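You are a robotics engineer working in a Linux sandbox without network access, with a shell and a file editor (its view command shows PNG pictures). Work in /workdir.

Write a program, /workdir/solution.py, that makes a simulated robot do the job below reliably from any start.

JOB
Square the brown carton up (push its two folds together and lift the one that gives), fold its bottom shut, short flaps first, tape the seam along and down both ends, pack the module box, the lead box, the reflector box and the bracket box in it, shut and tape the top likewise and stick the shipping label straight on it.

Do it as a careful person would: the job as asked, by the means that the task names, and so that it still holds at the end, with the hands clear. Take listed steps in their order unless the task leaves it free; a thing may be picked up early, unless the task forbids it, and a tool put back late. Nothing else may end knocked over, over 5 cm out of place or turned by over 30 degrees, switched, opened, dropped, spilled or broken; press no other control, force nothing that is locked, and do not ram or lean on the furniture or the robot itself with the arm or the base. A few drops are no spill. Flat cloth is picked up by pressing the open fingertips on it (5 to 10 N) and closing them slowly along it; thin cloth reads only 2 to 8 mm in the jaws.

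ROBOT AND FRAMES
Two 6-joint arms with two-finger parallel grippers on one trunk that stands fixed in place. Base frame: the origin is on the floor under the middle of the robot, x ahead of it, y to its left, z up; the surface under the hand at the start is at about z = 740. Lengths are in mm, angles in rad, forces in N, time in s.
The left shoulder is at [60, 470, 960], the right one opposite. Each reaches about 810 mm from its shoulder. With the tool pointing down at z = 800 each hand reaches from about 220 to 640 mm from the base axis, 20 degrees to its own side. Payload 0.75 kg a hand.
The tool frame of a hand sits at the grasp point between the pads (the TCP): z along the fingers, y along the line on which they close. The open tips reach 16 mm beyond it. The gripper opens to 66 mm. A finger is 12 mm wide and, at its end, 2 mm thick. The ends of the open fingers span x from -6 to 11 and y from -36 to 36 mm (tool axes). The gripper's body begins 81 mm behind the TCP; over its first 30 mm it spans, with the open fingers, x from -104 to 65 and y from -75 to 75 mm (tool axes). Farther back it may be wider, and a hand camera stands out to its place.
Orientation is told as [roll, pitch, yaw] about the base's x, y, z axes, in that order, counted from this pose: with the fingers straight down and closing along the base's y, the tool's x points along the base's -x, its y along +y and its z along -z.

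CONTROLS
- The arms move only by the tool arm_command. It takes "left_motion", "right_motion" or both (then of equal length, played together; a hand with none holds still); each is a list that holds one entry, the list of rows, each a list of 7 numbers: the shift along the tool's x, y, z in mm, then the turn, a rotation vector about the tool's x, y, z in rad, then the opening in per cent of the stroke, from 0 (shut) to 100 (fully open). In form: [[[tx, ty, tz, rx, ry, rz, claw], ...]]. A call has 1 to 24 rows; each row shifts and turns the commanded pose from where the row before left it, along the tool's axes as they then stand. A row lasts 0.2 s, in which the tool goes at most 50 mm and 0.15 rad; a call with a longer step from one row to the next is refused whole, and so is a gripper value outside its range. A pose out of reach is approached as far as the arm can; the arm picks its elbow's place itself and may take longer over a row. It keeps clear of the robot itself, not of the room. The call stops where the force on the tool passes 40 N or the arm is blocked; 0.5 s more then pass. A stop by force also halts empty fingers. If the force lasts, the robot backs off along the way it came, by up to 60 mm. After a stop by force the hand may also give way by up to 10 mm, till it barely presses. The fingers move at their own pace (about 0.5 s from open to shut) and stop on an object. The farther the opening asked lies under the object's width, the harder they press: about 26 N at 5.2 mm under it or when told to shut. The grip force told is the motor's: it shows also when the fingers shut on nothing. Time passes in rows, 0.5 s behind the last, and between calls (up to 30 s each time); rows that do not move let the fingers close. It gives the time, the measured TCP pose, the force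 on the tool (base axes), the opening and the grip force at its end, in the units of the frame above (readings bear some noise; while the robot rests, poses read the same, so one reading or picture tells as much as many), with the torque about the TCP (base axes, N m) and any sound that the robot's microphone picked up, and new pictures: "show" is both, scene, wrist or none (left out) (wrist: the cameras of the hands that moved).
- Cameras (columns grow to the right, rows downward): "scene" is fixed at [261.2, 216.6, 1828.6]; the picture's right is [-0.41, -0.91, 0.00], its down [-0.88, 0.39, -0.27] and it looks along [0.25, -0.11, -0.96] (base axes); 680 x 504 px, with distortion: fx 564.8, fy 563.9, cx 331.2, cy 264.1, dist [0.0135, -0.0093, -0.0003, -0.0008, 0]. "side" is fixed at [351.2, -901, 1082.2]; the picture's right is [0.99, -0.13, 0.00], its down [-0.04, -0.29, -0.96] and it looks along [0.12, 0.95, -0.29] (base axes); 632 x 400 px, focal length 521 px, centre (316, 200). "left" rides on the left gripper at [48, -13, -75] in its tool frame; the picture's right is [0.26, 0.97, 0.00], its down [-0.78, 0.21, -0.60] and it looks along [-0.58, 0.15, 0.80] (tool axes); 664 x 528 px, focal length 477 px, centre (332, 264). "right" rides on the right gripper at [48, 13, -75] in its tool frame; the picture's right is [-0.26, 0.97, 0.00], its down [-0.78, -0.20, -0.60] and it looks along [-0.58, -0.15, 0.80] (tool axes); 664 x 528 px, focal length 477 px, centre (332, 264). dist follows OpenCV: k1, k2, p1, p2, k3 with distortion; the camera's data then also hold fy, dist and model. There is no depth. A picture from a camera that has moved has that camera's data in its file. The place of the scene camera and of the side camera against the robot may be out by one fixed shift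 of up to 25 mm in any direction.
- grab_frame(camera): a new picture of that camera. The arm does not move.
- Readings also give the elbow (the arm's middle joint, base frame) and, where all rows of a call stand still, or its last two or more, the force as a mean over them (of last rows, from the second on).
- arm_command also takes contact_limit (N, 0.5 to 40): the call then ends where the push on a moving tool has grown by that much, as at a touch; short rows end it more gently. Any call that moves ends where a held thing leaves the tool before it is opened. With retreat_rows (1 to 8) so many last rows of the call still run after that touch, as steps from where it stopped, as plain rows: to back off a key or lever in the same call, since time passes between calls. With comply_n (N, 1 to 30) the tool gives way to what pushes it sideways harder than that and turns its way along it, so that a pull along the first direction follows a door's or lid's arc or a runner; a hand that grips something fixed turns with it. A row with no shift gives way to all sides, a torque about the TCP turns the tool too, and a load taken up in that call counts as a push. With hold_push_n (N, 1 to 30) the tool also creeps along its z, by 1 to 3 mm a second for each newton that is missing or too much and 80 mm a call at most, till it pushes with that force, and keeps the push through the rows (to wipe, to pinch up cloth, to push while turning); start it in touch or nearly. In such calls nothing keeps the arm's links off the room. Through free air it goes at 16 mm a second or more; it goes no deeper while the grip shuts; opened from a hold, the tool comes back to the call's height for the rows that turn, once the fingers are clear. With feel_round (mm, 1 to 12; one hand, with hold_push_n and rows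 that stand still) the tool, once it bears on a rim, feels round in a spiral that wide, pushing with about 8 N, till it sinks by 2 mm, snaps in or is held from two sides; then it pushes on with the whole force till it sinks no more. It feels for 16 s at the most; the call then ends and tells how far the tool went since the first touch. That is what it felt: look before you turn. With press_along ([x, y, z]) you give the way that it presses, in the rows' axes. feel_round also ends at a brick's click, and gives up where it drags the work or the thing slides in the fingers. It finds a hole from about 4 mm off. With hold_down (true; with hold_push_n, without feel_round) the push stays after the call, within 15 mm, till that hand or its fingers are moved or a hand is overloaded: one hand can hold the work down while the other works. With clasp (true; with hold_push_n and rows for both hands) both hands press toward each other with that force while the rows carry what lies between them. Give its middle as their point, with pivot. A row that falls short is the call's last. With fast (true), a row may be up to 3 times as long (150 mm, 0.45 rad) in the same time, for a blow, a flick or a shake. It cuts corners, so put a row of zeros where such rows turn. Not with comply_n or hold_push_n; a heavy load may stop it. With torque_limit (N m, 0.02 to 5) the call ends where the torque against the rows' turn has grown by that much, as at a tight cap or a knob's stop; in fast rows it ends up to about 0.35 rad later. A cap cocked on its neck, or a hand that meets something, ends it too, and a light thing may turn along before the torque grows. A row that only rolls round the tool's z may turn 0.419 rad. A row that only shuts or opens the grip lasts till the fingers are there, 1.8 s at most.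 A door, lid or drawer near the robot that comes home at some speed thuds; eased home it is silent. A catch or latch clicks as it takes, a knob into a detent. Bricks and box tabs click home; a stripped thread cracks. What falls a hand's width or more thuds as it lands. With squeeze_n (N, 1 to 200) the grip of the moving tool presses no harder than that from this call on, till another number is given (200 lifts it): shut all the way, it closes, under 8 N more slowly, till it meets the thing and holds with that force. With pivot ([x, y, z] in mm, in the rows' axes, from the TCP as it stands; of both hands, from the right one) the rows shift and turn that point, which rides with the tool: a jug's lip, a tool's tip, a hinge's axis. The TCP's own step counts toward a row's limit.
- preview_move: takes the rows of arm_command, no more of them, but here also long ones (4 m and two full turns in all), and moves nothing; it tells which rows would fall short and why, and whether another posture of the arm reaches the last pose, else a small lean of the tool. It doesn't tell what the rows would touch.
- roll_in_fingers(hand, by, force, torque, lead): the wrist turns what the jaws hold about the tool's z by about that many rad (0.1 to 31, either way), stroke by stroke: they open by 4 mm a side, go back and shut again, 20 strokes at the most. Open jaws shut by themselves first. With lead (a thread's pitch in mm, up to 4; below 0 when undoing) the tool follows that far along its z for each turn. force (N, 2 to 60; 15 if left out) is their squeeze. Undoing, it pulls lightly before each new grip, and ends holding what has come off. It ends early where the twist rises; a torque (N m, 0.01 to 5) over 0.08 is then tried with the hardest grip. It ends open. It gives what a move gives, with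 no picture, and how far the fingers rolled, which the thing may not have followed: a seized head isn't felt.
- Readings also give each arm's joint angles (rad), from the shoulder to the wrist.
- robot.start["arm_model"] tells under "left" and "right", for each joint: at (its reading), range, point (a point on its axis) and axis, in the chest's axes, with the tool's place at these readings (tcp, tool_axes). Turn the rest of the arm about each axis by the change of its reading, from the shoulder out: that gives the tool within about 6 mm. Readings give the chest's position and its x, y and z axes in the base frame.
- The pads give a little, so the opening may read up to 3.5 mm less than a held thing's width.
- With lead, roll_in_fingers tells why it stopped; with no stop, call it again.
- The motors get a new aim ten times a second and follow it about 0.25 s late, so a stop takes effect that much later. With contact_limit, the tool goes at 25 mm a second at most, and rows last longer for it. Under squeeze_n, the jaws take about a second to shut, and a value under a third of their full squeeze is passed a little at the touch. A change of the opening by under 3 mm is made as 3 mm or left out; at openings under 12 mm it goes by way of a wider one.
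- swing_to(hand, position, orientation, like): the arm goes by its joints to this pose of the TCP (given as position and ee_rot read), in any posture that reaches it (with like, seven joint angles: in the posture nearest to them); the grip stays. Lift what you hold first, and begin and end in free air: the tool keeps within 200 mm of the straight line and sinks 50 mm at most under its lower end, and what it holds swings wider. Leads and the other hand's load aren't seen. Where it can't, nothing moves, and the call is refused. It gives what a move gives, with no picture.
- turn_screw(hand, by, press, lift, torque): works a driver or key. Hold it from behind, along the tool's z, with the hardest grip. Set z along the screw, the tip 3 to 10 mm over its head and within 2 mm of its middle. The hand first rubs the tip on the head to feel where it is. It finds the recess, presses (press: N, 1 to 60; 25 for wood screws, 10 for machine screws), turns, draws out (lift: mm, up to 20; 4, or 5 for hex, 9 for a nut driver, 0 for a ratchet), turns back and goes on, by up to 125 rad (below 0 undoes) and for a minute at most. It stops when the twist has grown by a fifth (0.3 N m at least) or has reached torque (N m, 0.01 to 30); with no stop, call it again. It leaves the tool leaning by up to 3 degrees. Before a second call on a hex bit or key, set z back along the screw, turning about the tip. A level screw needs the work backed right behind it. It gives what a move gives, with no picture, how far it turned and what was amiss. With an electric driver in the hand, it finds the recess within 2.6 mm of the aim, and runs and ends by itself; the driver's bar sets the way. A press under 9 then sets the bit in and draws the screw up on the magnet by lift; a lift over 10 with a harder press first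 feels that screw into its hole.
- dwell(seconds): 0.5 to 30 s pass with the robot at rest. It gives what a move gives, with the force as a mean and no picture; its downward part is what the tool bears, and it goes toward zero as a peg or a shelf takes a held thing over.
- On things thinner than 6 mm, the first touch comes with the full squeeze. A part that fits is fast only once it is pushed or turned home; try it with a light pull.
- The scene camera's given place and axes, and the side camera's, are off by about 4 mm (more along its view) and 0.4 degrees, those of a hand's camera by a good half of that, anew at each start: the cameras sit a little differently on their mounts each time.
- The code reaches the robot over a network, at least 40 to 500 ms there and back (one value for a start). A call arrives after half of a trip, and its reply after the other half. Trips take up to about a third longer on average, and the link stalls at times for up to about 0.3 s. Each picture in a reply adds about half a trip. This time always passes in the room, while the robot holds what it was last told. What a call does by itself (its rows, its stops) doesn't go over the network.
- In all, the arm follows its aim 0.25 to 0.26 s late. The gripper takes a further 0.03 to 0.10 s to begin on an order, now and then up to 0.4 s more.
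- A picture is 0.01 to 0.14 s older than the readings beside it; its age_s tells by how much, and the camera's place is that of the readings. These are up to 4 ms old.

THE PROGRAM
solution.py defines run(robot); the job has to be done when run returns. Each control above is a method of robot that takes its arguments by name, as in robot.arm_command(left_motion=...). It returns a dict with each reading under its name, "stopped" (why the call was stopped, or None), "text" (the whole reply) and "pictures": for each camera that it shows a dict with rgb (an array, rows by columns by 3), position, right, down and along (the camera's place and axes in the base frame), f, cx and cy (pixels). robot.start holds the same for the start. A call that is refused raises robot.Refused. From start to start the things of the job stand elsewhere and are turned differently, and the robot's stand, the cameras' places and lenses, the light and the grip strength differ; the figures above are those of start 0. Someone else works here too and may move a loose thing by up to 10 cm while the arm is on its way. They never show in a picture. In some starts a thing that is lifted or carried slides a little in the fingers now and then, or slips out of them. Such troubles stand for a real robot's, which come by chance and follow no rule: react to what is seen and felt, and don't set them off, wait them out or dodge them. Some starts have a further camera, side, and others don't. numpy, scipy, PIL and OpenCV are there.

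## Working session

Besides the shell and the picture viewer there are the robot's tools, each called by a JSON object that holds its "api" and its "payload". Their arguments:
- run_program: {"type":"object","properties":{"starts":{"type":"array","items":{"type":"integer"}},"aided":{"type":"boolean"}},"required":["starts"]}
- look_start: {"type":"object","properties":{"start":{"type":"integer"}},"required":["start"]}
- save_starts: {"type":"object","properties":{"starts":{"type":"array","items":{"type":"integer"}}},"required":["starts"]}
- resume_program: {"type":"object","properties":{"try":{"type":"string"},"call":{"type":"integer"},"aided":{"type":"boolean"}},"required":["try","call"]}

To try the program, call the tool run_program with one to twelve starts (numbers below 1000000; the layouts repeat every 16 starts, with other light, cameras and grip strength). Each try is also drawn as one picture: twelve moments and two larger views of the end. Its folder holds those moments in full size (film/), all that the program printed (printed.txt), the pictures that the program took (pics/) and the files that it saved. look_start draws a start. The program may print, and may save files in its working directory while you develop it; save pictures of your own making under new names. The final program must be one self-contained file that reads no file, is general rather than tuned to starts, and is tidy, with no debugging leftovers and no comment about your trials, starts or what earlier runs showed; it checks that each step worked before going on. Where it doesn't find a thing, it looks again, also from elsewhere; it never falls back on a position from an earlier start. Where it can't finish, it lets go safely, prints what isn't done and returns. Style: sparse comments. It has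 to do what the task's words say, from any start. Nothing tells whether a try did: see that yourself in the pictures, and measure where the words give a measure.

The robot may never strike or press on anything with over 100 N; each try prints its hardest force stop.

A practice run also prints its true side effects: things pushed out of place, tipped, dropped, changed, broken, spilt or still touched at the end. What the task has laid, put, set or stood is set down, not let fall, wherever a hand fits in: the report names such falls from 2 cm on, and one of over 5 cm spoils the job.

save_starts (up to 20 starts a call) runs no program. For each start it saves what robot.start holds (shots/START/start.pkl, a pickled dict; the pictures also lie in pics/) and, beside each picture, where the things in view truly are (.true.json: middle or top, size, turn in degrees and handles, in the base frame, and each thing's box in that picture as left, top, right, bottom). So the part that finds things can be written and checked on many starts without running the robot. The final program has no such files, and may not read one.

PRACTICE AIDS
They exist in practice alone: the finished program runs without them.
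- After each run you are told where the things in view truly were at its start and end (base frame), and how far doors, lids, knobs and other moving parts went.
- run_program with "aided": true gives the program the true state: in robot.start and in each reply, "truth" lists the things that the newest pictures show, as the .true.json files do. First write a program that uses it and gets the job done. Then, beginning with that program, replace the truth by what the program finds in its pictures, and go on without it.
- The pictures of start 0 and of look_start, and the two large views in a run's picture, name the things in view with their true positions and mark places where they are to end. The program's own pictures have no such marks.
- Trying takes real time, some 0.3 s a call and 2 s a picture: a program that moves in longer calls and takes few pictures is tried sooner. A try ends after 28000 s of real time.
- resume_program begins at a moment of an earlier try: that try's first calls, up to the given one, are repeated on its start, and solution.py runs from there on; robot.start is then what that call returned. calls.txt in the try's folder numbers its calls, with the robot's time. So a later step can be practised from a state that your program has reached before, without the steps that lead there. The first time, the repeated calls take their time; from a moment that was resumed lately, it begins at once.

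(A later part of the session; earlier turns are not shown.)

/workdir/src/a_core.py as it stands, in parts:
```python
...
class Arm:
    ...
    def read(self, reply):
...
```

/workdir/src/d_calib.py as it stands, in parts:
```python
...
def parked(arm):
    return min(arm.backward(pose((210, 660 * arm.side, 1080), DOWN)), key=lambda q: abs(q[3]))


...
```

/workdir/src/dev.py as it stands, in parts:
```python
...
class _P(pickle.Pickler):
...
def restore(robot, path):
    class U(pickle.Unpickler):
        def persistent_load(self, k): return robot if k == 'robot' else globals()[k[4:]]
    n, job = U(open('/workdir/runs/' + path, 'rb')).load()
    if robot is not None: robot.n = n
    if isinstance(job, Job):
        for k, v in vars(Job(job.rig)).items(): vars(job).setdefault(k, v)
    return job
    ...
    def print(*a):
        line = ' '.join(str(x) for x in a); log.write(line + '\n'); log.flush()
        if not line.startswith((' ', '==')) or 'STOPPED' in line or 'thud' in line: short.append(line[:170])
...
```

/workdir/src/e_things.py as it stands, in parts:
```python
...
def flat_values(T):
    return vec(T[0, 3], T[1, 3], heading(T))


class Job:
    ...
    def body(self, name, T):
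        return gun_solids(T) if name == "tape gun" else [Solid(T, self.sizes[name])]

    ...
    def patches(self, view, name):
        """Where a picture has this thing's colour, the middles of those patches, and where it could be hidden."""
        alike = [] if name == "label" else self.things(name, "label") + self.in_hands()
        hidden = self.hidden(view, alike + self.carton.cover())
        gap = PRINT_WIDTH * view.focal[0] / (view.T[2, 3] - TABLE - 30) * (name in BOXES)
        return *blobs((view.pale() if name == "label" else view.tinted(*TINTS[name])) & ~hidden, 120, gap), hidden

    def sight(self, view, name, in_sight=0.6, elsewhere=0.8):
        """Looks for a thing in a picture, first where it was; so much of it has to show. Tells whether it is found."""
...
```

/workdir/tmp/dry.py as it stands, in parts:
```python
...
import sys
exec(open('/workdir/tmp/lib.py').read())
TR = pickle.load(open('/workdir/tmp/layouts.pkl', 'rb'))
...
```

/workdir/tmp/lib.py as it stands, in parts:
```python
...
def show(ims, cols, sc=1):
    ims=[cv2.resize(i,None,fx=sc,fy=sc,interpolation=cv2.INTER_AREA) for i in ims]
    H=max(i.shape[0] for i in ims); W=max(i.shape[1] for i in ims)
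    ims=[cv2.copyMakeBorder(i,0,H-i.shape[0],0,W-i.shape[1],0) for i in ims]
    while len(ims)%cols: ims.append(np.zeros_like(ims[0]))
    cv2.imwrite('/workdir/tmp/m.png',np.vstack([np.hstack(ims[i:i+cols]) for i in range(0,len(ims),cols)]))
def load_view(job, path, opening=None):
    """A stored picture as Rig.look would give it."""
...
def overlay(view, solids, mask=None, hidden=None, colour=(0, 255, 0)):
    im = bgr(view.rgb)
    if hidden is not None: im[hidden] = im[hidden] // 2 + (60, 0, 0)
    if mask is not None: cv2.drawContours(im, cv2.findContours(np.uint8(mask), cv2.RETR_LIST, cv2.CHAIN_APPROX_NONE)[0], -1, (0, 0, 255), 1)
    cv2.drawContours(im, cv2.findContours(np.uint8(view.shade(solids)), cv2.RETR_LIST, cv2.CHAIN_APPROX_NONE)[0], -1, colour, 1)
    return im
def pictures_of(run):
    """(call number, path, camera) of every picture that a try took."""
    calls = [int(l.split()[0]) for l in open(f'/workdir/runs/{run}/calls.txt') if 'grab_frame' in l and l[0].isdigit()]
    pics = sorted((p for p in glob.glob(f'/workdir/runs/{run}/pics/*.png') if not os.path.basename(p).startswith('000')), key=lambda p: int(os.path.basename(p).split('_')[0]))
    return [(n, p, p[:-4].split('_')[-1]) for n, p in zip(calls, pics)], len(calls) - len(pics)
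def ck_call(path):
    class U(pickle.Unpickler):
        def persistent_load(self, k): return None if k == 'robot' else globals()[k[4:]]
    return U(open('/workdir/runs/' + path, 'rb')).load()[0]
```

{"api": "run_program", "payload": {"starts": [122,136,137,138,139,140,141,142,143,144,145,146], "aided": true}}

```text
start 122: the program ran to its end; ended at 2077 s after 816 calls; force stops 0; side effects: none; picture: runs/127_start122/film.png
truly, at the start (base frame, mm): brown carton middle [440.0, -5.0, 742.0], turned -77.0 degrees; module box middle [536.0, 323.0, 758.0], turned 170.0 degrees; brown carton inside top [397.0, -15.0, 818.0], turned -77.0 degrees; lead box middle [294.0, 340.0, 755.0], turned 82.0 degrees; reflector box middle [410.0, 228.0, 751.0], turned -180.0 degrees; bracket box middle [412.0, -549.0, 756.0], turned 47.0 degrees; shipping label middle [583.0, 154.0, 815.0], turned -86.0 degrees; brown carton front bottom flap middle [353.0, -24.0, 742.0], turned to 0.0 degrees (shut 90.0, open 0.0); brown carton back bottom flap middle [387.0, -171.0, 751.0], turned to 0.0 degrees (shut 90.0, open 0.0); brown carton left bottom flap middle [349.0, 11.0, 748.0], turned to 0.0 degrees (shut 90.0, open 0.0); brown carton left wall middle [432.0, 30.0, 748.0], turned to 2.0 degrees (shut 90.0, open 0.0); brown carton right bottom flap middle [398.0, -204.0, 744.0], turned to -0.0 degrees (shut 90.0, open 0.0); label feeder middle [609.0, 156.0, 777.0], turned -86.0 degrees; brown carton left top flap middle [515.0, 49.0, 748.0], turned to 0.0 degrees (shut 90.0, open 0.0); brown carton back wall middle [473.0, -151.0, 751.0], turned to 178.0 degrees (shut 90.0, open 0.0); brown carton front top flap middle [527.0, 15.0, 742.0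], turned to 0.0 degrees (shut 90.0, open 0.0)
truly, at the end (base frame, mm): brown carton middle [354.0, -64.0, 792.0], turned 139.0 degrees; module box middle [430.0, 32.0, 765.0], turned 139.0 degrees; brown carton inside top [404.0, -6.0, 748.0], turned 139.0 degrees; lead box middle [381.0, -30.0, 758.0], turned 50.0 degrees; reflector box middle [381.0, -29.0, 784.0], turned -130.0 degrees; bracket box middle [384.0, -25.0, 811.0], turned -130.0 degrees; shipping label middle [422.0, 21.0, 845.0], turned -130.0 degrees; sensor housing middle [425.0, 800.0, 751.0], turned -80.0 degrees; sensor housing middle [365.0, 875.0, 751.0], turned -96.0 degrees
truly, parts that move: brown carton front bottom flap turns from 90 (shut) to 0 (open) degrees: 0 at the start, -2 to 90.3 on the way, 90 at the end; brown carton back bottom flap turns from 90 (shut) to 0 (open) degrees: 0 at the start, -7.6 to 90.3 on the way, 90 at the end; brown carton left bottom flap turns from 90 (shut) to 0 (open) degrees: 0 at the start, 0 to 139.5 on the way, 89.7 at the end; brown carton left wall turns from 90 (shut) to 0 (open) degrees: 2 at the start, 2 to 123.3 on the way, 87.6 at the end; brown carton right bottom flap turns from 90 (shut) to 0 (open) degrees: -0 at the start, -0.1 to 141.5 on the way, 89.7 at the end; brown carton left top flap turns from 90 (shut) to 0 (open) degrees: 0 at the start, 0 to 136.7 on the way, 90 at the end; brown carton back wall turns from 90 (shut) to 0 (open) degrees: 178 at the start, 56.7 to 178 on the way, 92.4 at the end; brown carton front top flap turns from 90 (shut) to 0 (open) degrees: 0 at the start, -100.3 to 90.3 on the way, 90.2 at the end
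   #330 arm_command: stopped in row 9 (right hand): the held thing left the tool; the commanded pose is now the measured one | STOPPED stopped in row 9 (right hand): the 
tape seam: stopped in row 9 (right hand): the held thing left the tool; the commanded pose is now the measured one

start 136: the program ran to its end; ended at 1602 s after 835 calls; force stops 0; side effects: none; picture: runs/127_start136/film.png
truly, at the start (base frame, mm): brown carton middle [475.0, -45.0, 742.0], turned -90.0 degrees; module box middle [356.0, 291.0, 758.0], turned 65.0 degrees; brown carton inside top [430.0, -45.0, 818.0], turned -90.0 degrees; lead box middle [506.0, 115.0, 755.0], turned 91.0 degrees; reflector box middle [483.0, 235.0, 751.0], turned -49.0 degrees; bracket box middle [482.0, -531.0, 756.0], turned 168.0 degrees; shipping label middle [605.0, 170.0, 815.0], turned -90.0 degrees; brown carton left bottom flap middle [390.0, -10.0, 748.0], turned to 0.0 degrees (shut 90.0, open 0.0); brown carton left wall middle [475.0, -10.0, 748.0], turned to 2.0 degrees (shut 90.0, open 0.0); brown carton front bottom flap middle [386.0, -45.0, 742.0], turned to 0.0 degrees (shut 90.0, open 0.0); label feeder middle [631.0, 170.0, 777.0], turned -90.0 degrees; brown carton back bottom flap middle [386.0, -195.0, 751.0], turned to 0.0 degrees (shut 90.0, open 0.0); brown carton left top flap middle [560.0, -10.0, 748.0], turned to 0.0 degrees (shut 90.0, open 0.0); brown carton right bottom flap middle [390.0, -230.0, 744.0], turned to -0.0 degrees (shut 90.0, open 0.0); brown carton front top flap middle [564.0, -45.0, 742.0], turned to 0.0 degrees (shut 90.0, open 0.0); brown carton back wall middle [475.0, -195.0, 751.0], turned to 178.0 degrees (shut 90.0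, open 0.0)
truly, at the end (base frame, mm): brown carton middle [374.0, -197.0, 792.0], turned 162.0 degrees; module box middle [405.0, -80.0, 765.0], turned 164.0 degrees; brown carton inside top [397.0, -123.0, 748.0], turned 162.0 degrees; lead box middle [505.0, 202.0, 755.0], turned 90.0 degrees; reflector box middle [480.0, 285.0, 751.0], turned -44.0 degrees; bracket box middle [482.0, -531.0, 756.0], turned 168.0 degrees; shipping label middle [605.0, 170.0, 815.0], turned -90.0 degrees
truly, parts that move: brown carton left bottom flap turns from 90 (shut) to 0 (open) degrees: 0 at the start, 0 to 140.6 on the way, 89.7 at the end; brown carton left wall turns from 90 (shut) to 0 (open) degrees: 2 at the start, 2 to 123.8 on the way, 87.4 at the end; brown carton front bottom flap turns from 90 (shut) to 0 (open) degrees: 0 at the start, -1.5 to 90.3 on the way, 90.1 at the end; brown carton back bottom flap turns from 90 (shut) to 0 (open) degrees: 0 at the start, -6.7 to 90.3 on the way, 90 at the end; brown carton left top flap turns from 90 (shut) to 0 (open) degrees: 0 at the start, -1.4 to 0 on the way, -0.8 at the end; brown carton right bottom flap turns from 90 (shut) to 0 (open) degrees: -0 at the start, -0 to 139.3 on the way, 89.7 at the end; brown carton front top flap turns from 90 (shut) to 0 (open) degrees: 0 at the start, -100.5 to 1.7 on the way, -57.3 at the end; brown carton back wall turns from 90 (shut) to 0 (open) degrees: 178 at the start, 56.3 to 178 on the way, 92.6 at the end
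pack: the lead box is nowhere in sight
pack: the lead box is nowhere in sight
pack: the lead box is nowhere in sight
pack: the lead box is nowhere in sight
GAVE UP Failed('the lead box is nowhere in sight') ['pack:2907', 'put_in:2887', 'survey:3203', 'survey:1425', 'find:1405']
end [835] | true [([374.0, -197.0, 792.0], 162.0, 90)]

start 137: the program ran to its end; ended at 1796 s after 804 calls; force stops 0; side effects: none; picture: runs/127_start137/film.png
truly, at the start (base frame, mm): brown carton middle [430.0, 44.0, 742.0], turned -101.0 degrees; module box middle [310.0, 286.0, 758.0], turned 111.0 degrees; brown carton inside top [386.0, 52.0, 818.0], turned -101.0 degrees; lead box middle [417.0, 284.0, 755.0], turned -106.0 degrees; reflector box middle [403.0, 440.0, 751.0], turned -19.0 degrees; bracket box middle [435.0, -485.0, 756.0], turned 88.0 degrees; shipping label middle [600.0, 293.0, 815.0], turned -91.0 degrees; brown carton back bottom flap middle [315.0, -87.0, 751.0], turned to 0.0 degrees (shut 90.0, open 0.0); brown carton right bottom flap middle [312.0, -123.0, 744.0], turned to -0.0 degrees (shut 90.0, open 0.0); brown carton back wall middle [402.0, -104.0, 751.0], turned to 178.0 degrees (shut 90.0, open 0.0); label feeder middle [626.0, 292.0, 777.0], turned -91.0 degrees; brown carton right wall middle [396.0, -138.0, 744.0], turned to 2.0 degrees (shut 90.0, open 0.0); brown carton front bottom flap middle [342.0, 60.0, 742.0], turned to 0.0 degrees (shut 90.0, open 0.0); brown carton left bottom flap middle [352.0, 94.0, 748.0], turned to 0.0 degrees (shut 90.0, open 0.0); brown carton left wall middle [436.0, 78.0, 748.0], turned to 2.0 degrees (shut 90.0, open 0.0); brown carton back top flap middle [489.0, -120.0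, 751.0], turned to 0.0 degrees (shut 90.0, open 0.0)
truly, at the end (base frame, mm): brown carton middle [382.0, -56.0, 792.0], turned 142.0 degrees; module box middle [454.0, 43.0, 765.0], turned 143.0 degrees; brown carton inside top [428.0, 5.0, 748.0], turned 142.0 degrees; lead box middle [404.0, -20.0, 758.0], turned -128.0 degrees; reflector box middle [407.0, -16.0, 784.0], turned 53.0 degrees; bracket box middle [409.0, -18.0, 811.0], turned -127.0 degrees; shipping label middle [405.0, -15.0, 845.0], turned -128.0 degrees
truly, parts that move: brown carton back bottom flap turns from 90 (shut) to 0 (open) degrees: 0 at the start, -7.3 to 90.3 on the way, 90 at the end; brown carton right bottom flap turns from 90 (shut) to 0 (open) degrees: -0 at the start, -0 to 141.7 on the way, 89.7 at the end; brown carton back wall turns from 90 (shut) to 0 (open) degrees: 178 at the start, 56.6 to 178 on the way, 91.8 at the end; brown carton right wall turns from 90 (shut) to 0 (open) degrees: 2 at the start, 2 to 123.4 on the way, 88.2 at the end; brown carton front bottom flap turns from 90 (shut) to 0 (open) degrees: 0 at the start, -1.4 to 90.3 on the way, 90 at the end; brown carton left bottom flap turns from 90 (shut) to 0 (open) degrees: 0 at the start, 0 to 139.8 on the way, 89.7 at the end; brown carton left wall turns from 90 (shut) to 0 (open) degrees: 2 at the start, 2 to 123.4 on the way, 88.2 at the end; brown carton back top flap turns from 90 (shut) to 0 (open) degrees: 0 at the start, -98.9 to 90.3 on the way, 90.1 at the end
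pack: the bracket box was moved

start 138: the program ran to its end; ended at 1934 s after 836 calls; force stops 0; side effects: none; picture: runs/127_start138/film.png
truly, at the start (base frame, mm): brown carton middle [440.0, -5.0, 742.0], turned -77.0 degrees; module box middle [536.0, 323.0, 758.0], turned 170.0 degrees; brown carton inside top [397.0, -15.0, 818.0], turned -77.0 degrees; lead box middle [294.0, 340.0, 755.0], turned 82.0 degrees; reflector box middle [410.0, 228.0, 751.0], turned -180.0 degrees; bracket box middle [412.0, -549.0, 756.0], turned 47.0 degrees; shipping label middle [583.0, 154.0, 815.0], turned -86.0 degrees; brown carton back bottom flap middle [387.0, -171.0, 751.0], turned to 0.0 degrees (shut 90.0, open 0.0); brown carton front bottom flap middle [353.0, -24.0, 742.0], turned to 0.0 degrees (shut 90.0, open 0.0); brown carton left bottom flap middle [349.0, 11.0, 748.0], turned to 0.0 degrees (shut 90.0, open 0.0); brown carton right bottom flap middle [398.0, -204.0, 744.0], turned to -0.0 degrees (shut 90.0, open 0.0); brown carton back wall middle [473.0, -151.0, 751.0], turned to 178.0 degrees (shut 90.0, open 0.0); brown carton left wall middle [432.0, 30.0, 748.0], turned to 2.0 degrees (shut 90.0, open 0.0); brown carton back top flap middle [560.0, -131.0, 751.0], turned to 0.0 degrees (shut 90.0, open 0.0); brown carton front top flap middle [527.0, 15.0, 742.0], turned to 0.0 degrees (shut 90.0, open 0.0); brown carton left top flap middle [515.0, 49.0, 748.0], turned to 0.0 degrees (shut 90.0, open 0.0)
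truly, at the end (base frame, mm): brown carton middle [354.0, -64.0, 792.0], turned 141.0 degrees; module box middle [433.0, 28.0, 765.0], turned 140.0 degrees; brown carton inside top [403.0, -5.0, 748.0], turned 141.0 degrees; lead box middle [381.0, -32.0, 758.0], turned 50.0 degrees; reflector box middle [381.0, -29.0, 784.0], turned -130.0 degrees; bracket box middle [382.0, -27.0, 811.0], turned -129.0 degrees; shipping label middle [421.0, 19.0, 845.0], turned -129.0 degrees; sensor housing middle [425.0, 800.0, 751.0], turned -80.0 degrees; sensor housing middle [365.0, 875.0, 751.0], turned -96.0 degrees
truly, parts that move: brown carton back bottom flap turns from 90 (shut) to 0 (open) degrees: 0 at the start, -7.6 to 90.3 on the way, 90 at the end; brown carton front bottom flap turns from 90 (shut) to 0 (open) degrees: 0 at the start, -1.3 to 90.3 on the way, 90 at the end; brown carton left bottom flap turns from 90 (shut) to 0 (open) degrees: 0 at the start, 0 to 140.9 on the way, 89.7 at the end; brown carton right bottom flap turns from 90 (shut) to 0 (open) degrees: -0 at the start, -0.1 to 140.7 on the way, 89.7 at the end; brown carton back wall turns from 90 (shut) to 0 (open) degrees: 178 at the start, 54.5 to 178 on the way, 89.9 at the end; brown carton left wall turns from 90 (shut) to 0 (open) degrees: 2 at the start, 2 to 125.5 on the way, 90.1 at the end; brown carton back top flap turns from 90 (shut) to 0 (open) degrees: 0 at the start, -98 to 90.3 on the way, 90.3 at the end; brown carton front top flap turns from 90 (shut) to 0 (open) degrees: 0 at the start, -100.5 to 90.3 on the way, 90.1 at the end
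   #179 arm_command: stopped in row 3 (left hand): the held thing left the tool; the commanded pose is now the measured one | STOPPED stopped in row 3 (left hand): the he

start 139: the program ran to its end; ended at 2081 s after 829 calls; force stops 0; side effects: none; picture: runs/127_start139/film.png
truly, at the start (base frame, mm): brown carton middle [425.0, 55.0, 742.0], turned -90.0 degrees; module box middle [315.0, 315.0, 758.0], turned -88.0 degrees; brown carton inside top [380.0, 55.0, 818.0], turned -90.0 degrees; lead box middle [408.0, 321.0, 755.0], turned 24.0 degrees; reflector box middle [430.0, 435.0, 751.0], turned -18.0 degrees; bracket box middle [387.0, -498.0, 756.0], turned 164.0 degrees; shipping label middle [555.0, 270.0, 815.0], turned -90.0 degrees; brown carton back bottom flap middle [336.0, -95.0, 751.0], turned to 0.0 degrees (shut 90.0, open 0.0); brown carton back wall middle [425.0, -95.0, 751.0], turned to 178.0 degrees (shut 90.0, open 0.0); brown carton front bottom flap middle [336.0, 55.0, 742.0], turned to 0.0 degrees (shut 90.0, open 0.0); brown carton left bottom flap middle [340.0, 90.0, 748.0], turned to 0.0 degrees (shut 90.0, open 0.0); brown carton left wall middle [425.0, 90.0, 748.0], turned to 2.0 degrees (shut 90.0, open 0.0); brown carton back top flap middle [514.0, -95.0, 751.0], turned to 0.0 degrees (shut 90.0, open 0.0); brown carton front top flap middle [514.0, 55.0, 742.0], turned to 0.0 degrees (shut 90.0, open 0.0); brown carton left top flap middle [510.0, 90.0, 748.0], turned to 0.0 degrees (shut 90.0, open 0.0); label feeder middle [581.0, 270.0, 777.0], turned -90.0 degrees
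truly, at the end (base frame, mm): brown carton middle [359.0, -72.0, 792.0], turned 142.0 degrees; module box middle [433.0, 24.0, 765.0], turned 143.0 degrees; brown carton inside top [406.0, -12.0, 748.0], turned 142.0 degrees; lead box middle [384.0, -35.0, 758.0], turned -127.0 degrees; reflector box middle [388.0, -30.0, 784.0], turned 53.0 degrees; bracket box middle [391.0, -29.0, 811.0], turned 53.0 degrees; shipping label middle [421.0, 16.0, 845.0], turned -127.0 degrees
truly, parts that move: brown carton back bottom flap turns from 90 (shut) to 0 (open) degrees: 0 at the start, -7.8 to 90.3 on the way, 90 at the end; brown carton back wall turns from 90 (shut) to 0 (open) degrees: 178 at the start, 55.8 to 178 on the way, 91.9 at the end; brown carton front bottom flap turns from 90 (shut) to 0 (open) degrees: 0 at the start, -1.6 to 90.3 on the way, 90 at the end; brown carton left bottom flap turns from 90 (shut) to 0 (open) degrees: 0 at the start, 0 to 137.8 on the way, 89.7 at the end; brown carton left wall turns from 90 (shut) to 0 (open) degrees: 2 at the start, 2 to 124.2 on the way, 88.1 at the end; brown carton back top flap turns from 90 (shut) to 0 (open) degrees: 0 at the start, -99.1 to 90.3 on the way, 90.3 at the end; brown carton front top flap turns from 90 (shut) to 0 (open) degrees: 0 at the start, -101.3 to 90.3 on the way, 90.2 at the end; brown carton left top flap turns from 90 (shut) to 0 (open) degrees: 0 at the start, -0.2 to 136.7 on the way, 90 at the end

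start 140: the program ran to its end; ended at 1827 s after 782 calls; force stops 0; side effects: none; picture: runs/127_start140/film.png
truly, at the start (base frame, mm): brown carton middle [428.0, 97.0, 742.0], turned -71.0 degrees; module box middle [378.0, 320.0, 758.0], turned -80.0 degrees; brown carton inside top [386.0, 82.0, 818.0], turned -71.0 degrees; lead box middle [484.0, 361.0, 755.0], turned -14.0 degrees; reflector box middle [497.0, 474.0, 751.0], turned 7.0 degrees; bracket box middle [534.0, -449.0, 756.0], turned -41.0 degrees; shipping label middle [637.0, 297.0, 815.0], turned -79.0 degrees; brown carton back bottom flap middle [394.0, -74.0, 751.0], turned to 0.0 degrees (shut 90.0, open 0.0); brown carton right bottom flap middle [409.0, -106.0, 744.0], turned to -0.0 degrees (shut 90.0, open 0.0); brown carton back wall middle [478.0, -44.0, 751.0], turned to 178.0 degrees (shut 90.0, open 0.0); brown carton front bottom flap middle [345.0, 68.0, 742.0], turned to 0.0 degrees (shut 90.0, open 0.0); brown carton right wall middle [490.0, -78.0, 744.0], turned to 2.0 degrees (shut 90.0, open 0.0); brown carton left bottom flap middle [337.0, 102.0, 748.0], turned to 0.0 degrees (shut 90.0, open 0.0); brown carton left wall middle [417.0, 130.0, 748.0], turned to 2.0 degrees (shut 90.0, open 0.0); brown carton back top flap middle [562.0, -15.0, 751.0], turned to 0.0 degrees (shut 90.0, open 0.0); brown carton right top flap middle [570.0, -49.0, 744.0], turned to -0.0 degrees (shut 90.0, open 0.0)
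truly, at the end (base frame, mm): brown carton middle [347.0, -66.0, 792.0], turned 141.0 degrees; module box middle [423.0, 29.0, 765.0], turned -38.0 degrees; brown carton inside top [396.0, -6.0, 748.0], turned 141.0 degrees; lead box middle [370.0, -30.0, 758.0], turned -130.0 degrees; reflector box middle [375.0, -27.0, 784.0], turned 51.0 degrees; bracket box middle [376.0, -29.0, 811.0], turned 50.0 degrees; shipping label middle [415.0, 17.0, 845.0], turned -130.0 degrees
truly, parts that move: brown carton back bottom flap turns from 90 (shut) to 0 (open) degrees: 0 at the start, -7.6 to 90.3 on the way, 90 at the end; brown carton right bottom flap turns from 90 (shut) to 0 (open) degrees: -0 at the start, -0 to 141.1 on the way, 89.7 at the end; brown carton back wall turns from 90 (shut) to 0 (open) degrees: 178 at the start, 54.9 to 178 on the way, 90 at the end; brown carton front bottom flap turns from 90 (shut) to 0 (open) degrees: 0 at the start, -0.6 to 90.3 on the way, 90 at the end; brown carton right wall turns from 90 (shut) to 0 (open) degrees: 2 at the start, 2 to 125.1 on the way, 90 at the end; brown carton left bottom flap turns from 90 (shut) to 0 (open) degrees: 0 at the start, 0 to 141.5 on the way, 89.7 at the end; brown carton left wall turns from 90 (shut) to 0 (open) degrees: 2 at the start, 2 to 125.1 on the way, 90 at the end; brown carton back top flap turns from 90 (shut) to 0 (open) degrees: 0 at the start, -98.1 to 90.3 on the way, 90.3 at the end

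start 141: the program ran to its end; ended at 1914 s after 825 calls; force stops 0; side effects: none; picture: runs/127_start141/film.png
truly, at the start (base frame, mm): brown carton middle [425.0, 55.0, 742.0], turned -90.0 degrees; module box middle [305.0, 272.0, 758.0], turned -105.0 degrees; brown carton inside top [380.0, 55.0, 818.0], turned -90.0 degrees; lead box middle [445.0, 244.0, 755.0], turned 174.0 degrees; reflector box middle [401.0, 463.0, 751.0], turned 10.0 degrees; bracket box middle [419.0, -461.0, 756.0], turned 79.0 degrees; shipping label middle [555.0, 270.0, 815.0], turned -90.0 degrees; brown carton back bottom flap middle [336.0, -95.0, 751.0], turned to 0.0 degrees (shut 90.0, open 0.0); brown carton right bottom flap middle [340.0, -130.0, 744.0], turned to -0.0 degrees (shut 90.0, open 0.0); brown carton front bottom flap middle [336.0, 55.0, 742.0], turned to 0.0 degrees (shut 90.0, open 0.0); brown carton back wall middle [425.0, -95.0, 751.0], turned to 178.0 degrees (shut 90.0, open 0.0); brown carton left bottom flap middle [340.0, 90.0, 748.0], turned to 0.0 degrees (shut 90.0, open 0.0); brown carton right wall middle [425.0, -130.0, 744.0], turned to 2.0 degrees (shut 90.0, open 0.0); brown carton left wall middle [425.0, 90.0, 748.0], turned to 2.0 degrees (shut 90.0, open 0.0); brown carton back top flap middle [514.0, -95.0, 751.0], turned to 0.0 degrees (shut 90.0, open 0.0); label feeder middle [581.0, 270.0, 777.0], turned -90.0 degrees
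truly, at the end (base frame, mm): brown carton middle [354.0, -66.0, 792.0], turned 140.0 degrees; module box middle [432.0, 28.0, 765.0], turned -40.0 degrees; brown carton inside top [404.0, -8.0, 748.0], turned 140.0 degrees; lead box middle [381.0, -34.0, 758.0], turned 49.0 degrees; reflector box middle [383.0, -28.0, 784.0], turned 50.0 degrees; bracket box middle [383.0, -33.0, 811.0], turned 50.0 degrees; shipping label middle [423.0, 19.0, 845.0], turned -130.0 degrees
truly, parts that move: brown carton back bottom flap turns from 90 (shut) to 0 (open) degrees: 0 at the start, -7.2 to 90.3 on the way, 90 at the end; brown carton right bottom flap turns from 90 (shut) to 0 (open) degrees: -0 at the start, -0 to 141.8 on the way, 89.7 at the end; brown carton front bottom flap turns from 90 (shut) to 0 (open) degrees: 0 at the start, -0.2 to 90.3 on the way, 90 at the end; brown carton back wall turns from 90 (shut) to 0 (open) degrees: 178 at the start, 54.3 to 178 on the way, 90.1 at the end; brown carton left bottom flap turns from 90 (shut) to 0 (open) degrees: 0 at the start, 0 to 141.4 on the way, 89.7 at the end; brown carton right wall turns from 90 (shut) to 0 (open) degrees: 2 at the start, 2 to 125.7 on the way, 89.9 at the end; brown carton left wall turns from 90 (shut) to 0 (open) degrees: 2 at the start, 2 to 125.7 on the way, 89.9 at the end; brown carton back top flap turns from 90 (shut) to 0 (open) degrees: 0 at the start, -98.6 to 90.3 on the way, 90.3 at the end

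start 142: the program ran to its end; ended at 2048 s after 823 calls; force stops 0; side effects: none; picture: runs/127_start142/film.png
truly, at the start (base frame, mm): brown carton middle [439.0, 115.0, 742.0], turned -90.0 degrees; module box middle [376.0, 404.0, 758.0], turned -98.0 degrees; brown carton inside top [395.0, 115.0, 818.0], turned -90.0 degrees; lead box middle [511.0, 316.0, 755.0], turned -26.0 degrees; reflector box middle [514.0, 432.0, 751.0], turned 161.0 degrees; bracket box middle [437.0, -406.0, 756.0], turned -1.0 degrees; shipping label middle [636.0, 352.0, 815.0], turned -113.0 degrees; brown carton back bottom flap middle [351.0, -35.0, 751.0], turned to 0.0 degrees (shut 90.0, open 0.0); brown carton front bottom flap middle [350.0, 114.0, 742.0], turned to 0.0 degrees (shut 90.0, open 0.0); brown carton left bottom flap middle [354.0, 150.0, 748.0], turned to 0.0 degrees (shut 90.0, open 0.0); brown carton back wall middle [440.0, -35.0, 751.0], turned to 178.0 degrees (shut 90.0, open 0.0); brown carton left wall middle [439.0, 150.0, 748.0], turned to 2.0 degrees (shut 90.0, open 0.0); brown carton back top flap middle [529.0, -35.0, 751.0], turned to 0.0 degrees (shut 90.0, open 0.0); brown carton front top flap middle [528.0, 115.0, 742.0], turned to 0.0 degrees (shut 90.0, open 0.0); brown carton left top flap middle [524.0, 150.0, 748.0], turned to 0.0 degrees (shut 90.0, open 0.0); label feeder middle [660.0, 341.0, 777.0], turned -113.0 degrees
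truly, at the end (base frame, mm): brown carton middle [349.0, -69.0, 792.0], turned 139.0 degrees; module box middle [427.0, 26.0, 765.0], turned -40.0 degrees; brown carton inside top [399.0, -11.0, 748.0], turned 139.0 degrees; lead box middle [374.0, -35.0, 758.0], turned -131.0 degrees; reflector box middle [376.0, -29.0, 784.0], turned -131.0 degrees; bracket box middle [374.0, -34.0, 811.0], turned -130.0 degrees; shipping label middle [416.0, 15.0, 845.0], turned -130.0 degrees
truly, parts that move: brown carton back bottom flap turns from 90 (shut) to 0 (open) degrees: 0 at the start, -6 to 90.3 on the way, 90 at the end; brown carton front bottom flap turns from 90 (shut) to 0 (open) degrees: 0 at the start, -2.7 to 90.3 on the way, 90 at the end; brown carton left bottom flap turns from 90 (shut) to 0 (open) degrees: 0 at the start, 0 to 140.7 on the way, 89.7 at the end; brown carton back wall turns from 90 (shut) to 0 (open) degrees: 178 at the start, 57.3 to 178 on the way, 92.4 at the end; brown carton left wall turns from 90 (shut) to 0 (open) degrees: 2 at the start, 2 to 122.7 on the way, 87.6 at the end; brown carton back top flap turns from 90 (shut) to 0 (open) degrees: 0 at the start, -98.6 to 90.3 on the way, 90.3 at the end; brown carton front top flap turns from 90 (shut) to 0 (open) degrees: 0 at the start, -100.4 to 90.3 on the way, 90.2 at the end; brown carton left top flap turns from 90 (shut) to 0 (open) degrees: 0 at the start, -0.4 to 136.7 on the way, 90 at the end
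calibrate: the right camera saw too little of the carton

start 143: the program ran to its end; ended at 1863 s after 813 calls; force stops 0; side effects: none; picture: runs/127_start143/film.png
truly, at the start (base frame, mm): brown carton middle [449.0, 54.0, 742.0], turned -92.0 degrees; module box middle [278.0, 418.0, 758.0], turned -91.0 degrees; brown carton inside top [404.0, 56.0, 818.0], turned -92.0 degrees; lead box middle [460.0, 279.0, 755.0], turned -127.0 degrees; reflector box middle [390.0, 435.0, 751.0], turned -119.0 degrees; bracket box middle [369.0, -460.0, 756.0], turned -141.0 degrees; shipping label middle [600.0, 267.0, 815.0], turned -97.0 degrees; brown carton back bottom flap middle [354.0, -92.0, 751.0], turned to 0.0 degrees (shut 90.0, open 0.0); brown carton back wall middle [443.0, -96.0, 751.0], turned to 178.0 degrees (shut 90.0, open 0.0); brown carton front bottom flap middle [360.0, 57.0, 742.0], turned to 0.0 degrees (shut 90.0, open 0.0); label feeder middle [626.0, 264.0, 777.0], turned -97.0 degrees; brown carton left bottom flap middle [365.0, 92.0, 748.0], turned to 0.0 degrees (shut 90.0, open 0.0); brown carton left wall middle [450.0, 89.0, 748.0], turned to 2.0 degrees (shut 90.0, open 0.0); brown carton back top flap middle [531.0, -99.0, 751.0], turned to 0.0 degrees (shut 90.0, open 0.0); brown carton front top flap middle [537.0, 50.0, 742.0], turned to 0.0 degrees (shut 90.0, open 0.0); brown carton left top flap middle [535.0, 86.0, 748.0], turned to 0.0 degrees (shut 90.0, open 0.0)
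truly, at the end (base frame, mm): brown carton middle [358.0, -65.0, 792.0], turned 139.0 degrees; module box middle [439.0, 27.0, 765.0], turned -41.0 degrees; brown carton inside top [409.0, -7.0, 748.0], turned 139.0 degrees; lead box middle [385.0, -32.0, 758.0], turned -132.0 degrees; reflector box middle [389.0, -25.0, 784.0], turned -131.0 degrees; shipping label middle [429.0, 18.0, 845.0], turned -131.0 degrees
truly, parts that move: brown carton back bottom flap turns from 90 (shut) to 0 (open) degrees: 0 at the start, -7.8 to 90.4 on the way, 90 at the end; brown carton back wall turns from 90 (shut) to 0 (open) degrees: 178 at the start, 55.4 to 178 on the way, 90 at the end; brown carton front bottom flap turns from 90 (shut) to 0 (open) degrees: 0 at the start, -1.2 to 90.4 on the way, 90 at the end; brown carton left bottom flap turns from 90 (shut) to 0 (open) degrees: 0 at the start, 0 to 140.8 on the way, 89.7 at the end; brown carton left wall turns from 90 (shut) to 0 (open) degrees: 2 at the start, 2 to 124.6 on the way, 90 at the end; brown carton back top flap turns from 90 (shut) to 0 (open) degrees: 0 at the start, -100 to 90.3 on the way, 90.3 at the end; brown carton front top flap turns from 90 (shut) to 0 (open) degrees: 0 at the start, -101.2 to 90.3 on the way, 90.2 at the end; brown carton left top flap turns from 90 (shut) to 0 (open) degrees: 0 at the start, -0.6 to 136.8 on the way, 90 at the end

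start 144: the program ran to its end; ended at 1983 s after 801 calls; force stops 0; side effects: none; picture: runs/127_start144/film.png
truly, at the start (base frame, mm): brown carton middle [414.0, 85.0, 742.0], turned -65.0 degrees; module box middle [348.0, 312.0, 758.0], turned -66.0 degrees; brown carton inside top [374.0, 66.0, 818.0], turned -65.0 degrees; lead box middle [496.0, 306.0, 755.0], turned 88.0 degrees; reflector box middle [594.0, 490.0, 751.0], turned -179.0 degrees; bracket box middle [415.0, -430.0, 756.0], turned 11.0 degrees; shipping label middle [661.0, 228.0, 815.0], turned -91.0 degrees; brown carton back bottom flap middle [398.0, -89.0, 751.0], turned to 0.0 degrees (shut 90.0, open 0.0); brown carton right bottom flap middle [416.0, -119.0, 744.0], turned to -0.0 degrees (shut 90.0, open 0.0); brown carton back wall middle [478.0, -51.0, 751.0], turned to 178.0 degrees (shut 90.0, open 0.0); brown carton front bottom flap middle [334.0, 47.0, 742.0], turned to 0.0 degrees (shut 90.0, open 0.0); brown carton left bottom flap middle [322.0, 80.0, 748.0], turned to 0.0 degrees (shut 90.0, open 0.0); red tape gun middle [470.0, -245.0, 769.0], turned 14.0 degrees; brown carton left wall middle [399.0, 116.0, 748.0], turned to 2.0 degrees (shut 90.0, open 0.0); brown carton back top flap middle [558.0, -13.0, 751.0], turned to 0.0 degrees (shut 90.0, open 0.0); brown carton right top flap middle [570.0, -46.0, 744.0], turned to -0.0 degrees (shut 90.0, open 0.0)
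truly, at the end (base frame, mm): brown carton middle [348.0, -63.0, 792.0], turned 140.0 degrees; module box middle [429.0, 28.0, 765.0], turned -39.0 degrees; brown carton inside top [397.0, -4.0, 748.0], turned 140.0 degrees; lead box middle [372.0, -29.0, 758.0], turned -130.0 degrees; reflector box middle [378.0, -25.0, 784.0], turned -129.0 degrees; bracket box middle [374.0, -27.0, 811.0], turned -129.0 degrees; shipping label middle [416.0, 21.0, 845.0], turned -129.0 degrees
truly, parts that move: brown carton back bottom flap turns from 90 (shut) to 0 (open) degrees: 0 at the start, -7.4 to 90.3 on the way, 90 at the end; brown carton right bottom flap turns from 90 (shut) to 0 (open) degrees: -0 at the start, -0 to 140.5 on the way, 89.7 at the end; brown carton back wall turns from 90 (shut) to 0 (open) degrees: 178 at the start, 55.5 to 178 on the way, 90 at the end; brown carton front bottom flap turns from 90 (shut) to 0 (open) degrees: 0 at the start, -0.3 to 90.3 on the way, 90 at the end; brown carton left bottom flap turns from 90 (shut) to 0 (open) degrees: 0 at the start, 0 to 142.8 on the way, 89.7 at the end; brown carton left wall turns from 90 (shut) to 0 (open) degrees: 2 at the start, 2 to 124.5 on the way, 90 at the end; brown carton back top flap turns from 90 (shut) to 0 (open) degrees: 0 at the start, -98.5 to 90.3 on the way, 90.3 at the end; brown carton right top flap turns from 90 (shut) to 0 (open) degrees: -0 at the start, -0 to 136.4 on the way, 90 at the end

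start 145: the program ran to its end; ended at 1761 s after 767 calls; force stops 0; side effects: none; picture: runs/127_start145/film.png
truly, at the start (base frame, mm): brown carton middle [475.0, 155.0, 742.0], turned -90.0 degrees; module box middle [365.0, 415.0, 758.0], turned -88.0 degrees; brown carton inside top [430.0, 155.0, 818.0], turned -90.0 degrees; lead box middle [509.0, 433.0, 755.0], turned -116.0 degrees; reflector box middle [497.0, 560.0, 751.0], turned -174.0 degrees; bracket box middle [362.0, -408.0, 756.0], turned 43.0 degrees; shipping label middle [605.0, 370.0, 815.0], turned -90.0 degrees; brown carton back bottom flap middle [386.0, 5.0, 751.0], turned to 0.0 degrees (shut 90.0, open 0.0); brown carton left bottom flap middle [390.0, 190.0, 748.0], turned to 0.0 degrees (shut 90.0, open 0.0); label feeder middle [631.0, 370.0, 777.0], turned -90.0 degrees; brown carton left wall middle [475.0, 190.0, 748.0], turned to 2.0 degrees (shut 90.0, open 0.0); brown carton front bottom flap middle [386.0, 155.0, 742.0], turned to 0.0 degrees (shut 90.0, open 0.0); brown carton back wall middle [475.0, 5.0, 751.0], turned to 178.0 degrees (shut 90.0, open 0.0); brown carton left top flap middle [560.0, 190.0, 748.0], turned to 0.0 degrees (shut 90.0, open 0.0); brown carton front top flap middle [564.0, 155.0, 742.0], turned to 0.0 degrees (shut 90.0, open 0.0); brown carton back top flap middle [564.0, 5.0, 751.0], turned to 0.0 degrees (shut 90.0, open 0.0)
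truly, at the end (base frame, mm): brown carton middle [347.0, -69.0, 792.0], turned 140.0 degrees; module box middle [424.0, 26.0, 765.0], turned -39.0 degrees; brown carton inside top [396.0, -10.0, 748.0], turned 140.0 degrees; lead box middle [369.0, -33.0, 758.0], turned 50.0 degrees; reflector box middle [375.0, -30.0, 784.0], turned -130.0 degrees; bracket box middle [374.0, -32.0, 811.0], turned -129.0 degrees; shipping label middle [417.0, 14.0, 845.0], turned -130.0 degrees
truly, parts that move: brown carton back bottom flap turns from 90 (shut) to 0 (open) degrees: 0 at the start, -6.5 to 90.3 on the way, 90 at the end; brown carton left bottom flap turns from 90 (shut) to 0 (open) degrees: 0 at the start, 0 to 141.2 on the way, 89.7 at the end; brown carton left wall turns from 90 (shut) to 0 (open) degrees: 2 at the start, 2 to 124.5 on the way, 90 at the end; brown carton front bottom flap turns from 90 (shut) to 0 (open) degrees: 0 at the start, -0.2 to 90.3 on the way, 90 at the end; brown carton back wall turns from 90 (shut) to 0 (open) degrees: 178 at the start, 55.5 to 178 on the way, 90 at the end; brown carton left top flap turns from 90 (shut) to 0 (open) degrees: 0 at the start, -0.5 to 136.6 on the way, 90 at the end; brown carton front top flap turns from 90 (shut) to 0 (open) degrees: 0 at the start, -99.5 to 90.3 on the way, 90.2 at the end; brown carton back top flap turns from 90 (shut) to 0 (open) degrees: 0 at the start, -98.4 to 90.3 on the way, 90.3 at the end
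pack: the lead box lies otherwise than it did

start 146: the program ran to its end; ended at 1857 s after 777 calls; force stops 0; side effects: none; picture: runs/127_start146/film.png
truly, at the start (base frame, mm): brown carton middle [434.0, 128.0, 742.0], turned -108.0 degrees; module box middle [380.0, 539.0, 758.0], turned 88.0 degrees; brown carton inside top [391.0, 141.0, 818.0], turned -108.0 degrees; lead box middle [351.0, 355.0, 755.0], turned -70.0 degrees; reflector box middle [652.0, 462.0, 751.0], turned 18.0 degrees; bracket box middle [300.0, -324.0, 756.0], turned 22.0 degrees; shipping label middle [594.0, 327.0, 815.0], turned -119.0 degrees; brown carton back bottom flap middle [304.0, 12.0, 751.0], turned to 0.0 degrees (shut 90.0, open 0.0); brown carton right bottom flap middle [297.0, -23.0, 744.0], turned to -0.0 degrees (shut 90.0, open 0.0); brown carton back wall middle [388.0, -15.0, 751.0], turned to 178.0 degrees (shut 90.0, open 0.0); brown carton front bottom flap middle [349.0, 155.0, 742.0], turned to 0.0 degrees (shut 90.0, open 0.0); brown carton left bottom flap middle [364.0, 187.0, 748.0], turned to 0.0 degrees (shut 90.0, open 0.0); brown carton back top flap middle [473.0, -42.0, 751.0], turned to 0.0 degrees (shut 90.0, open 0.0); brown carton left wall middle [445.0, 161.0, 748.0], turned to 2.0 degrees (shut 90.0, open 0.0); brown carton front top flap middle [519.0, 101.0, 742.0], turned to 0.0 degrees (shut 90.0, open 0.0); brown carton left top flap middle [526.0, 136.0, 748.0], turned to 0.0 degrees (shut 90.0, open 0.0)
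truly, at the end (base frame, mm): brown carton middle [351.0, -68.0, 792.0], turned 140.0 degrees; module box middle [423.0, 27.0, 765.0], turned 142.0 degrees; brown carton inside top [401.0, -9.0, 748.0], turned 140.0 degrees; lead box middle [376.0, -34.0, 758.0], turned -130.0 degrees; reflector box middle [378.0, -31.0, 784.0], turned -129.0 degrees; bracket box middle [380.0, -32.0, 811.0], turned -129.0 degrees; shipping label middle [416.0, 17.0, 845.0], turned -130.0 degrees
truly, parts that move: brown carton back bottom flap turns from 90 (shut) to 0 (open) degrees: 0 at the start, -7.7 to 90.3 on the way, 90 at the end; brown carton right bottom flap turns from 90 (shut) to 0 (open) degrees: -0 at the start, -0 to 142.2 on the way, 89.7 at the end; brown carton back wall turns from 90 (shut) to 0 (open) degrees: 178 at the start, 55.7 to 178 on the way, 92.5 at the end; brown carton front bottom flap turns from 90 (shut) to 0 (open) degrees: 0 at the start, -1.9 to 90.3 on the way, 90 at the end; brown carton left bottom flap turns from 90 (shut) to 0 (open) degrees: 0 at the start, 0 to 139.3 on the way, 89.7 at the end; brown carton back top flap turns from 90 (shut) to 0 (open) degrees: 0 at the start, -98.6 to 90.3 on the way, 90.3 at the end; brown carton left wall turns from 90 (shut) to 0 (open) degrees: 2 at the start, 2 to 124.3 on the way, 87.5 at the end; brown carton front top flap turns from 90 (shut) to 0 (open) degrees: 0 at the start, -100.1 to 90.3 on the way, 90.2 at the end
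   #162 arm_command: stopped in row 3 (right hand): the held thing left the tool; the commanded pose is now the measured one | STOPPED stopped in row 3 (right hand): the 
pack: the lead box lies otherwise than it did
```

```bash
cd /workdir; sed -n '/ck_11/,$p' runs/127_start136/log.txt | cut -c1-220; cat > tmp/t7.py <<'E'
exec(open('/workdir/tmp/lib.py').read())
job = restore(None, '127_start136/ck_failed.pkl')
P,_=pictures_of('127_start136'); n0=ck_call('127_start136/ck_11_shove_module.pkl')
L=[(k,p,c) for k,p,c in P if k>n0][:12]
ims=[]
for k,p,c in L:
    im=cv2.imread(p); cv2.putText(im,f'{k} {p[-14:]}',(5,25),0,0.9,(0,255,255),2); ims.append(im)
show(ims,4,0.58)
E
python3 tmp/t7.py
```

```text
== ck_11_shove_module: call 450 t 1072 cpu 45
  survey [454] [395.  11.] az -32 103 th 90 short 0 long -56 | true [([355.0, -56.0, 792.0], 146.0, 90)]
  glance [462] | true [395.  10. 792.] az -34 axis [  0   0 100] th 87 bb=90 bt=-57 fb=90 ft=-58
  survey [471] [ 393. -120.] az -16 103 th 90 short 0 long -56 | true [([374.0, -197.0, 792.0], 162.0, 90)]
  glance [477] | true [ 394. -122.  792.] az -18 axis [  0   0 100] th 87 bb=90 bt=-55 fb=90 lb=90 rb=90
pack: the lead box is nowhere in sight
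    misses left [-1.5  0.5  4.8] F [1.0, 1.6, 0.4] w 65.7 right [ 0.4  0.6 -0.2] F [1.1, -0.9, -4.5] w 65.9
pack: the lead box is nowhere in sight
    misses left [-1.2  0.6  4.7] F [0.5, 1.6, -0.1] w 65.7 right [ 0.4  0.9 -0.4] F [1.1, -0.3, -4.9] w 65.9
pack: the lead box is nowhere in sight
    misses left [-1.5  0.1  4.9] F [1.8, 1.7, -0.1] w 65.7 right [ 0.1  0.3 -0.2] F [1.4, -1.3, -4.9] w 65.9
pack: the lead box is nowhere in sight
    misses left [-1.4  0.7  5.3] F [1.1, 1.2, -0.4] w 65.7 right [ 0.2  0.3 -0.9] F [1.3, -0.7, -4.5] w 65.9
GAVE UP Failed('the lead box is nowhere in sight') ['pack:2907', 'put_in:2887', 'survey:3203', 'survey:1425', 'find:1405']
== ck_failed: call 833 t 1601 cpu 68
end [835] | true [([374.0, -197.0, 792.0], 162.0, 90)]
```

View /workdir/tmp/m.png

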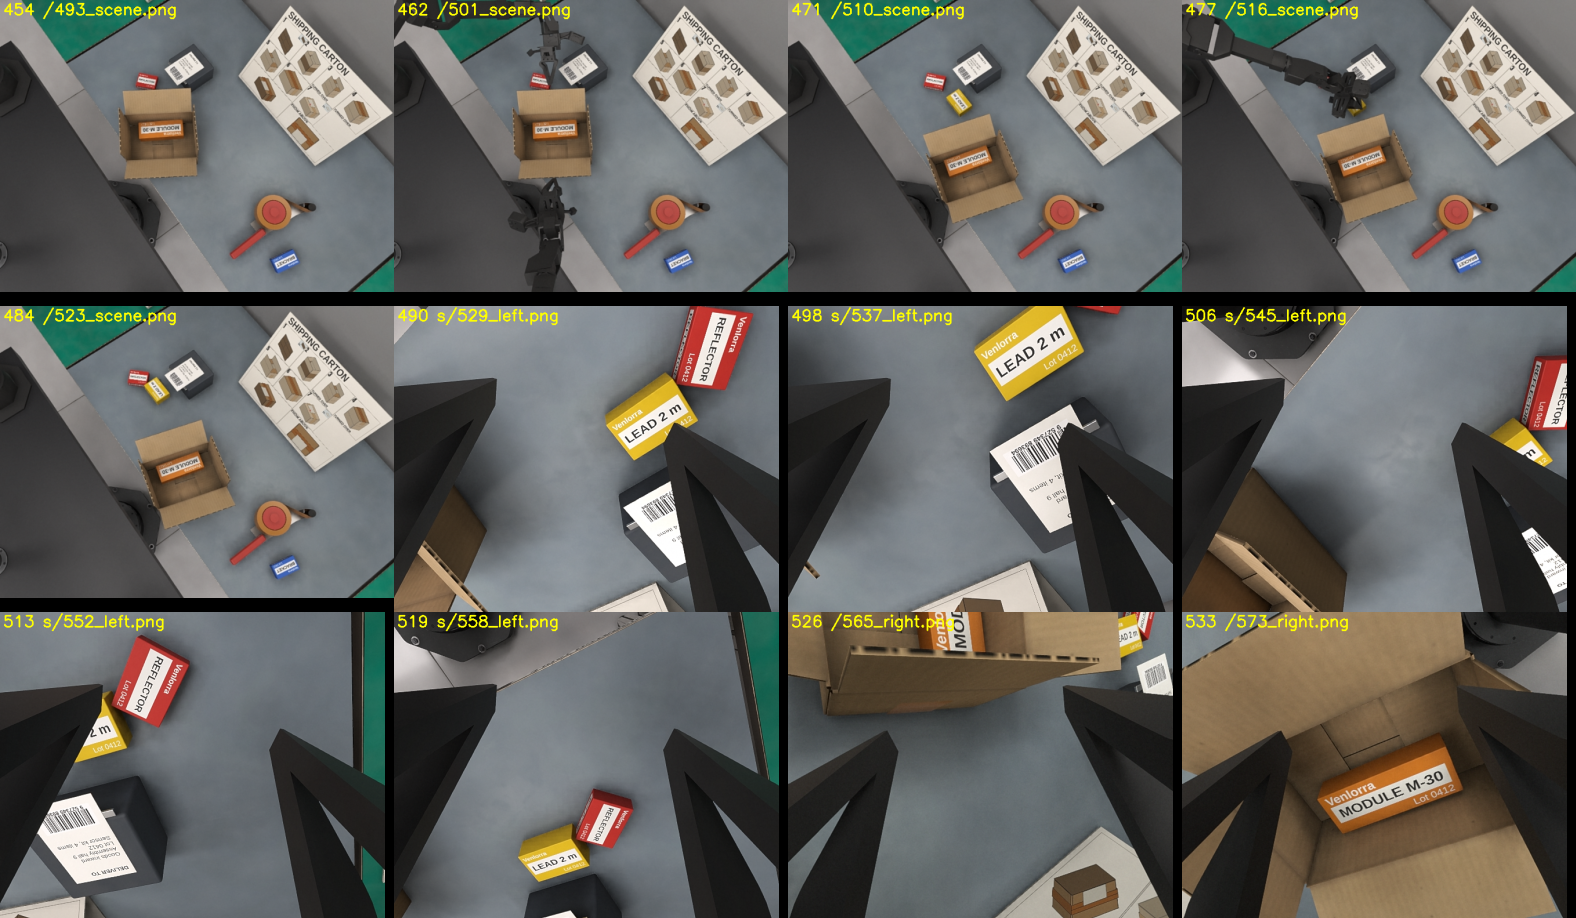

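```bash
cd /workdir && cat > tmp/t7.py <<'E'
exec(open('/workdir/tmp/lib.py').read())
job = restore(None, '127_start136/ck_failed.pkl')
for a in job.rig.arms: a.aim = parked(a); a.joints = parked(a)
print({n:(flat_values(T)*(1,1,57.3), job.sizes.get(n)) for n,T in job.places.items()}, job.unlikely)
v = load_view(job, '127_start136/pics/523_scene.png')
ims=[]
_bf=best_fit
def best_fit(*a,**k):
    r=_bf(*a,**k); print('   ', round(r[0],3), round(r[1],2), r[2] is not None and r[2]*(1,1,57.3)); return r
for name in ('lead box','reflector box','lead box'):
    mask, middles, hidden = job.patches(v, name)
    ims.append(overlay(v, job.body(name, job.places[name]) if name in job.places else [], mask, hidden)[80:220,190:380])
    print(name, job.sight(v,name), job.places.get(name) is not None and flat_values(job.places[name]))
show([cv2.resize(i,None,fx=3,fy=3,interpolation=cv2.INTER_NEAREST) for i in ims],3,1)
E
python3 tmp/t7.py
```

```text
{'label': (array([603.6, 172. ,   0.5]), array([114. ,  76. ,   0.4])), 'lead box': (array([506.2, 117.6,  91.7]), array([80., 55., 30.])), 'reflector box': (array([484. , 237.9, -49.6]), array([70., 52., 22.])), 'bracket box': (array([ 482.6, -528.4,  -12.7]), array([76., 44., 32.])), 'tape gun': (array([ 507.9, -398.8,    0.5]), None)} {('module box', 150): 0.06, ('module box', 58): 0.06, ('module box', 36): np.float64(0.0), ('lead box', 80): 0.06, ('lead box', 55): 0.06, ('lead box', 30): 0.0, ('reflector box', 70): 0.06, ('reflector box', 52): 0.06, ('reflector box', 22): 0.0, ('bracket box', 76): 0.06, ('bracket box', 44): 0.06, ('bracket box', 32): 0.0}
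    0.931 0.49 [505.6 203.9  90.9]
    0.931 0.49 [505.6 204.  -89. ]
    0.689 0.57 [512.1 202.1 -86.2]
    0.789 0.68 [503.1 179.1  -1. ]
lead box False [506.2 117.6   1.6]
    0.819 1.0 [480.5 288.5 -47.2]
    0.82 1.0 [480.6 288.6 -47.4]
    0.834 1.0 [479.  280.1 -34.1]
    0.769 1.0 [475.3 275.9 -41.3]
reflector box False [484.  237.9  -0.9]
    0.931 0.49 [505.6 203.9  90.9]
    0.931 0.49 [505.6 204.  -89. ]
    0.689 0.57 [512.1 202.1 -86.2]
    0.789 0.68 [503.1 179.1  -1. ]
lead box False [506.2 117.6   1.6]
```

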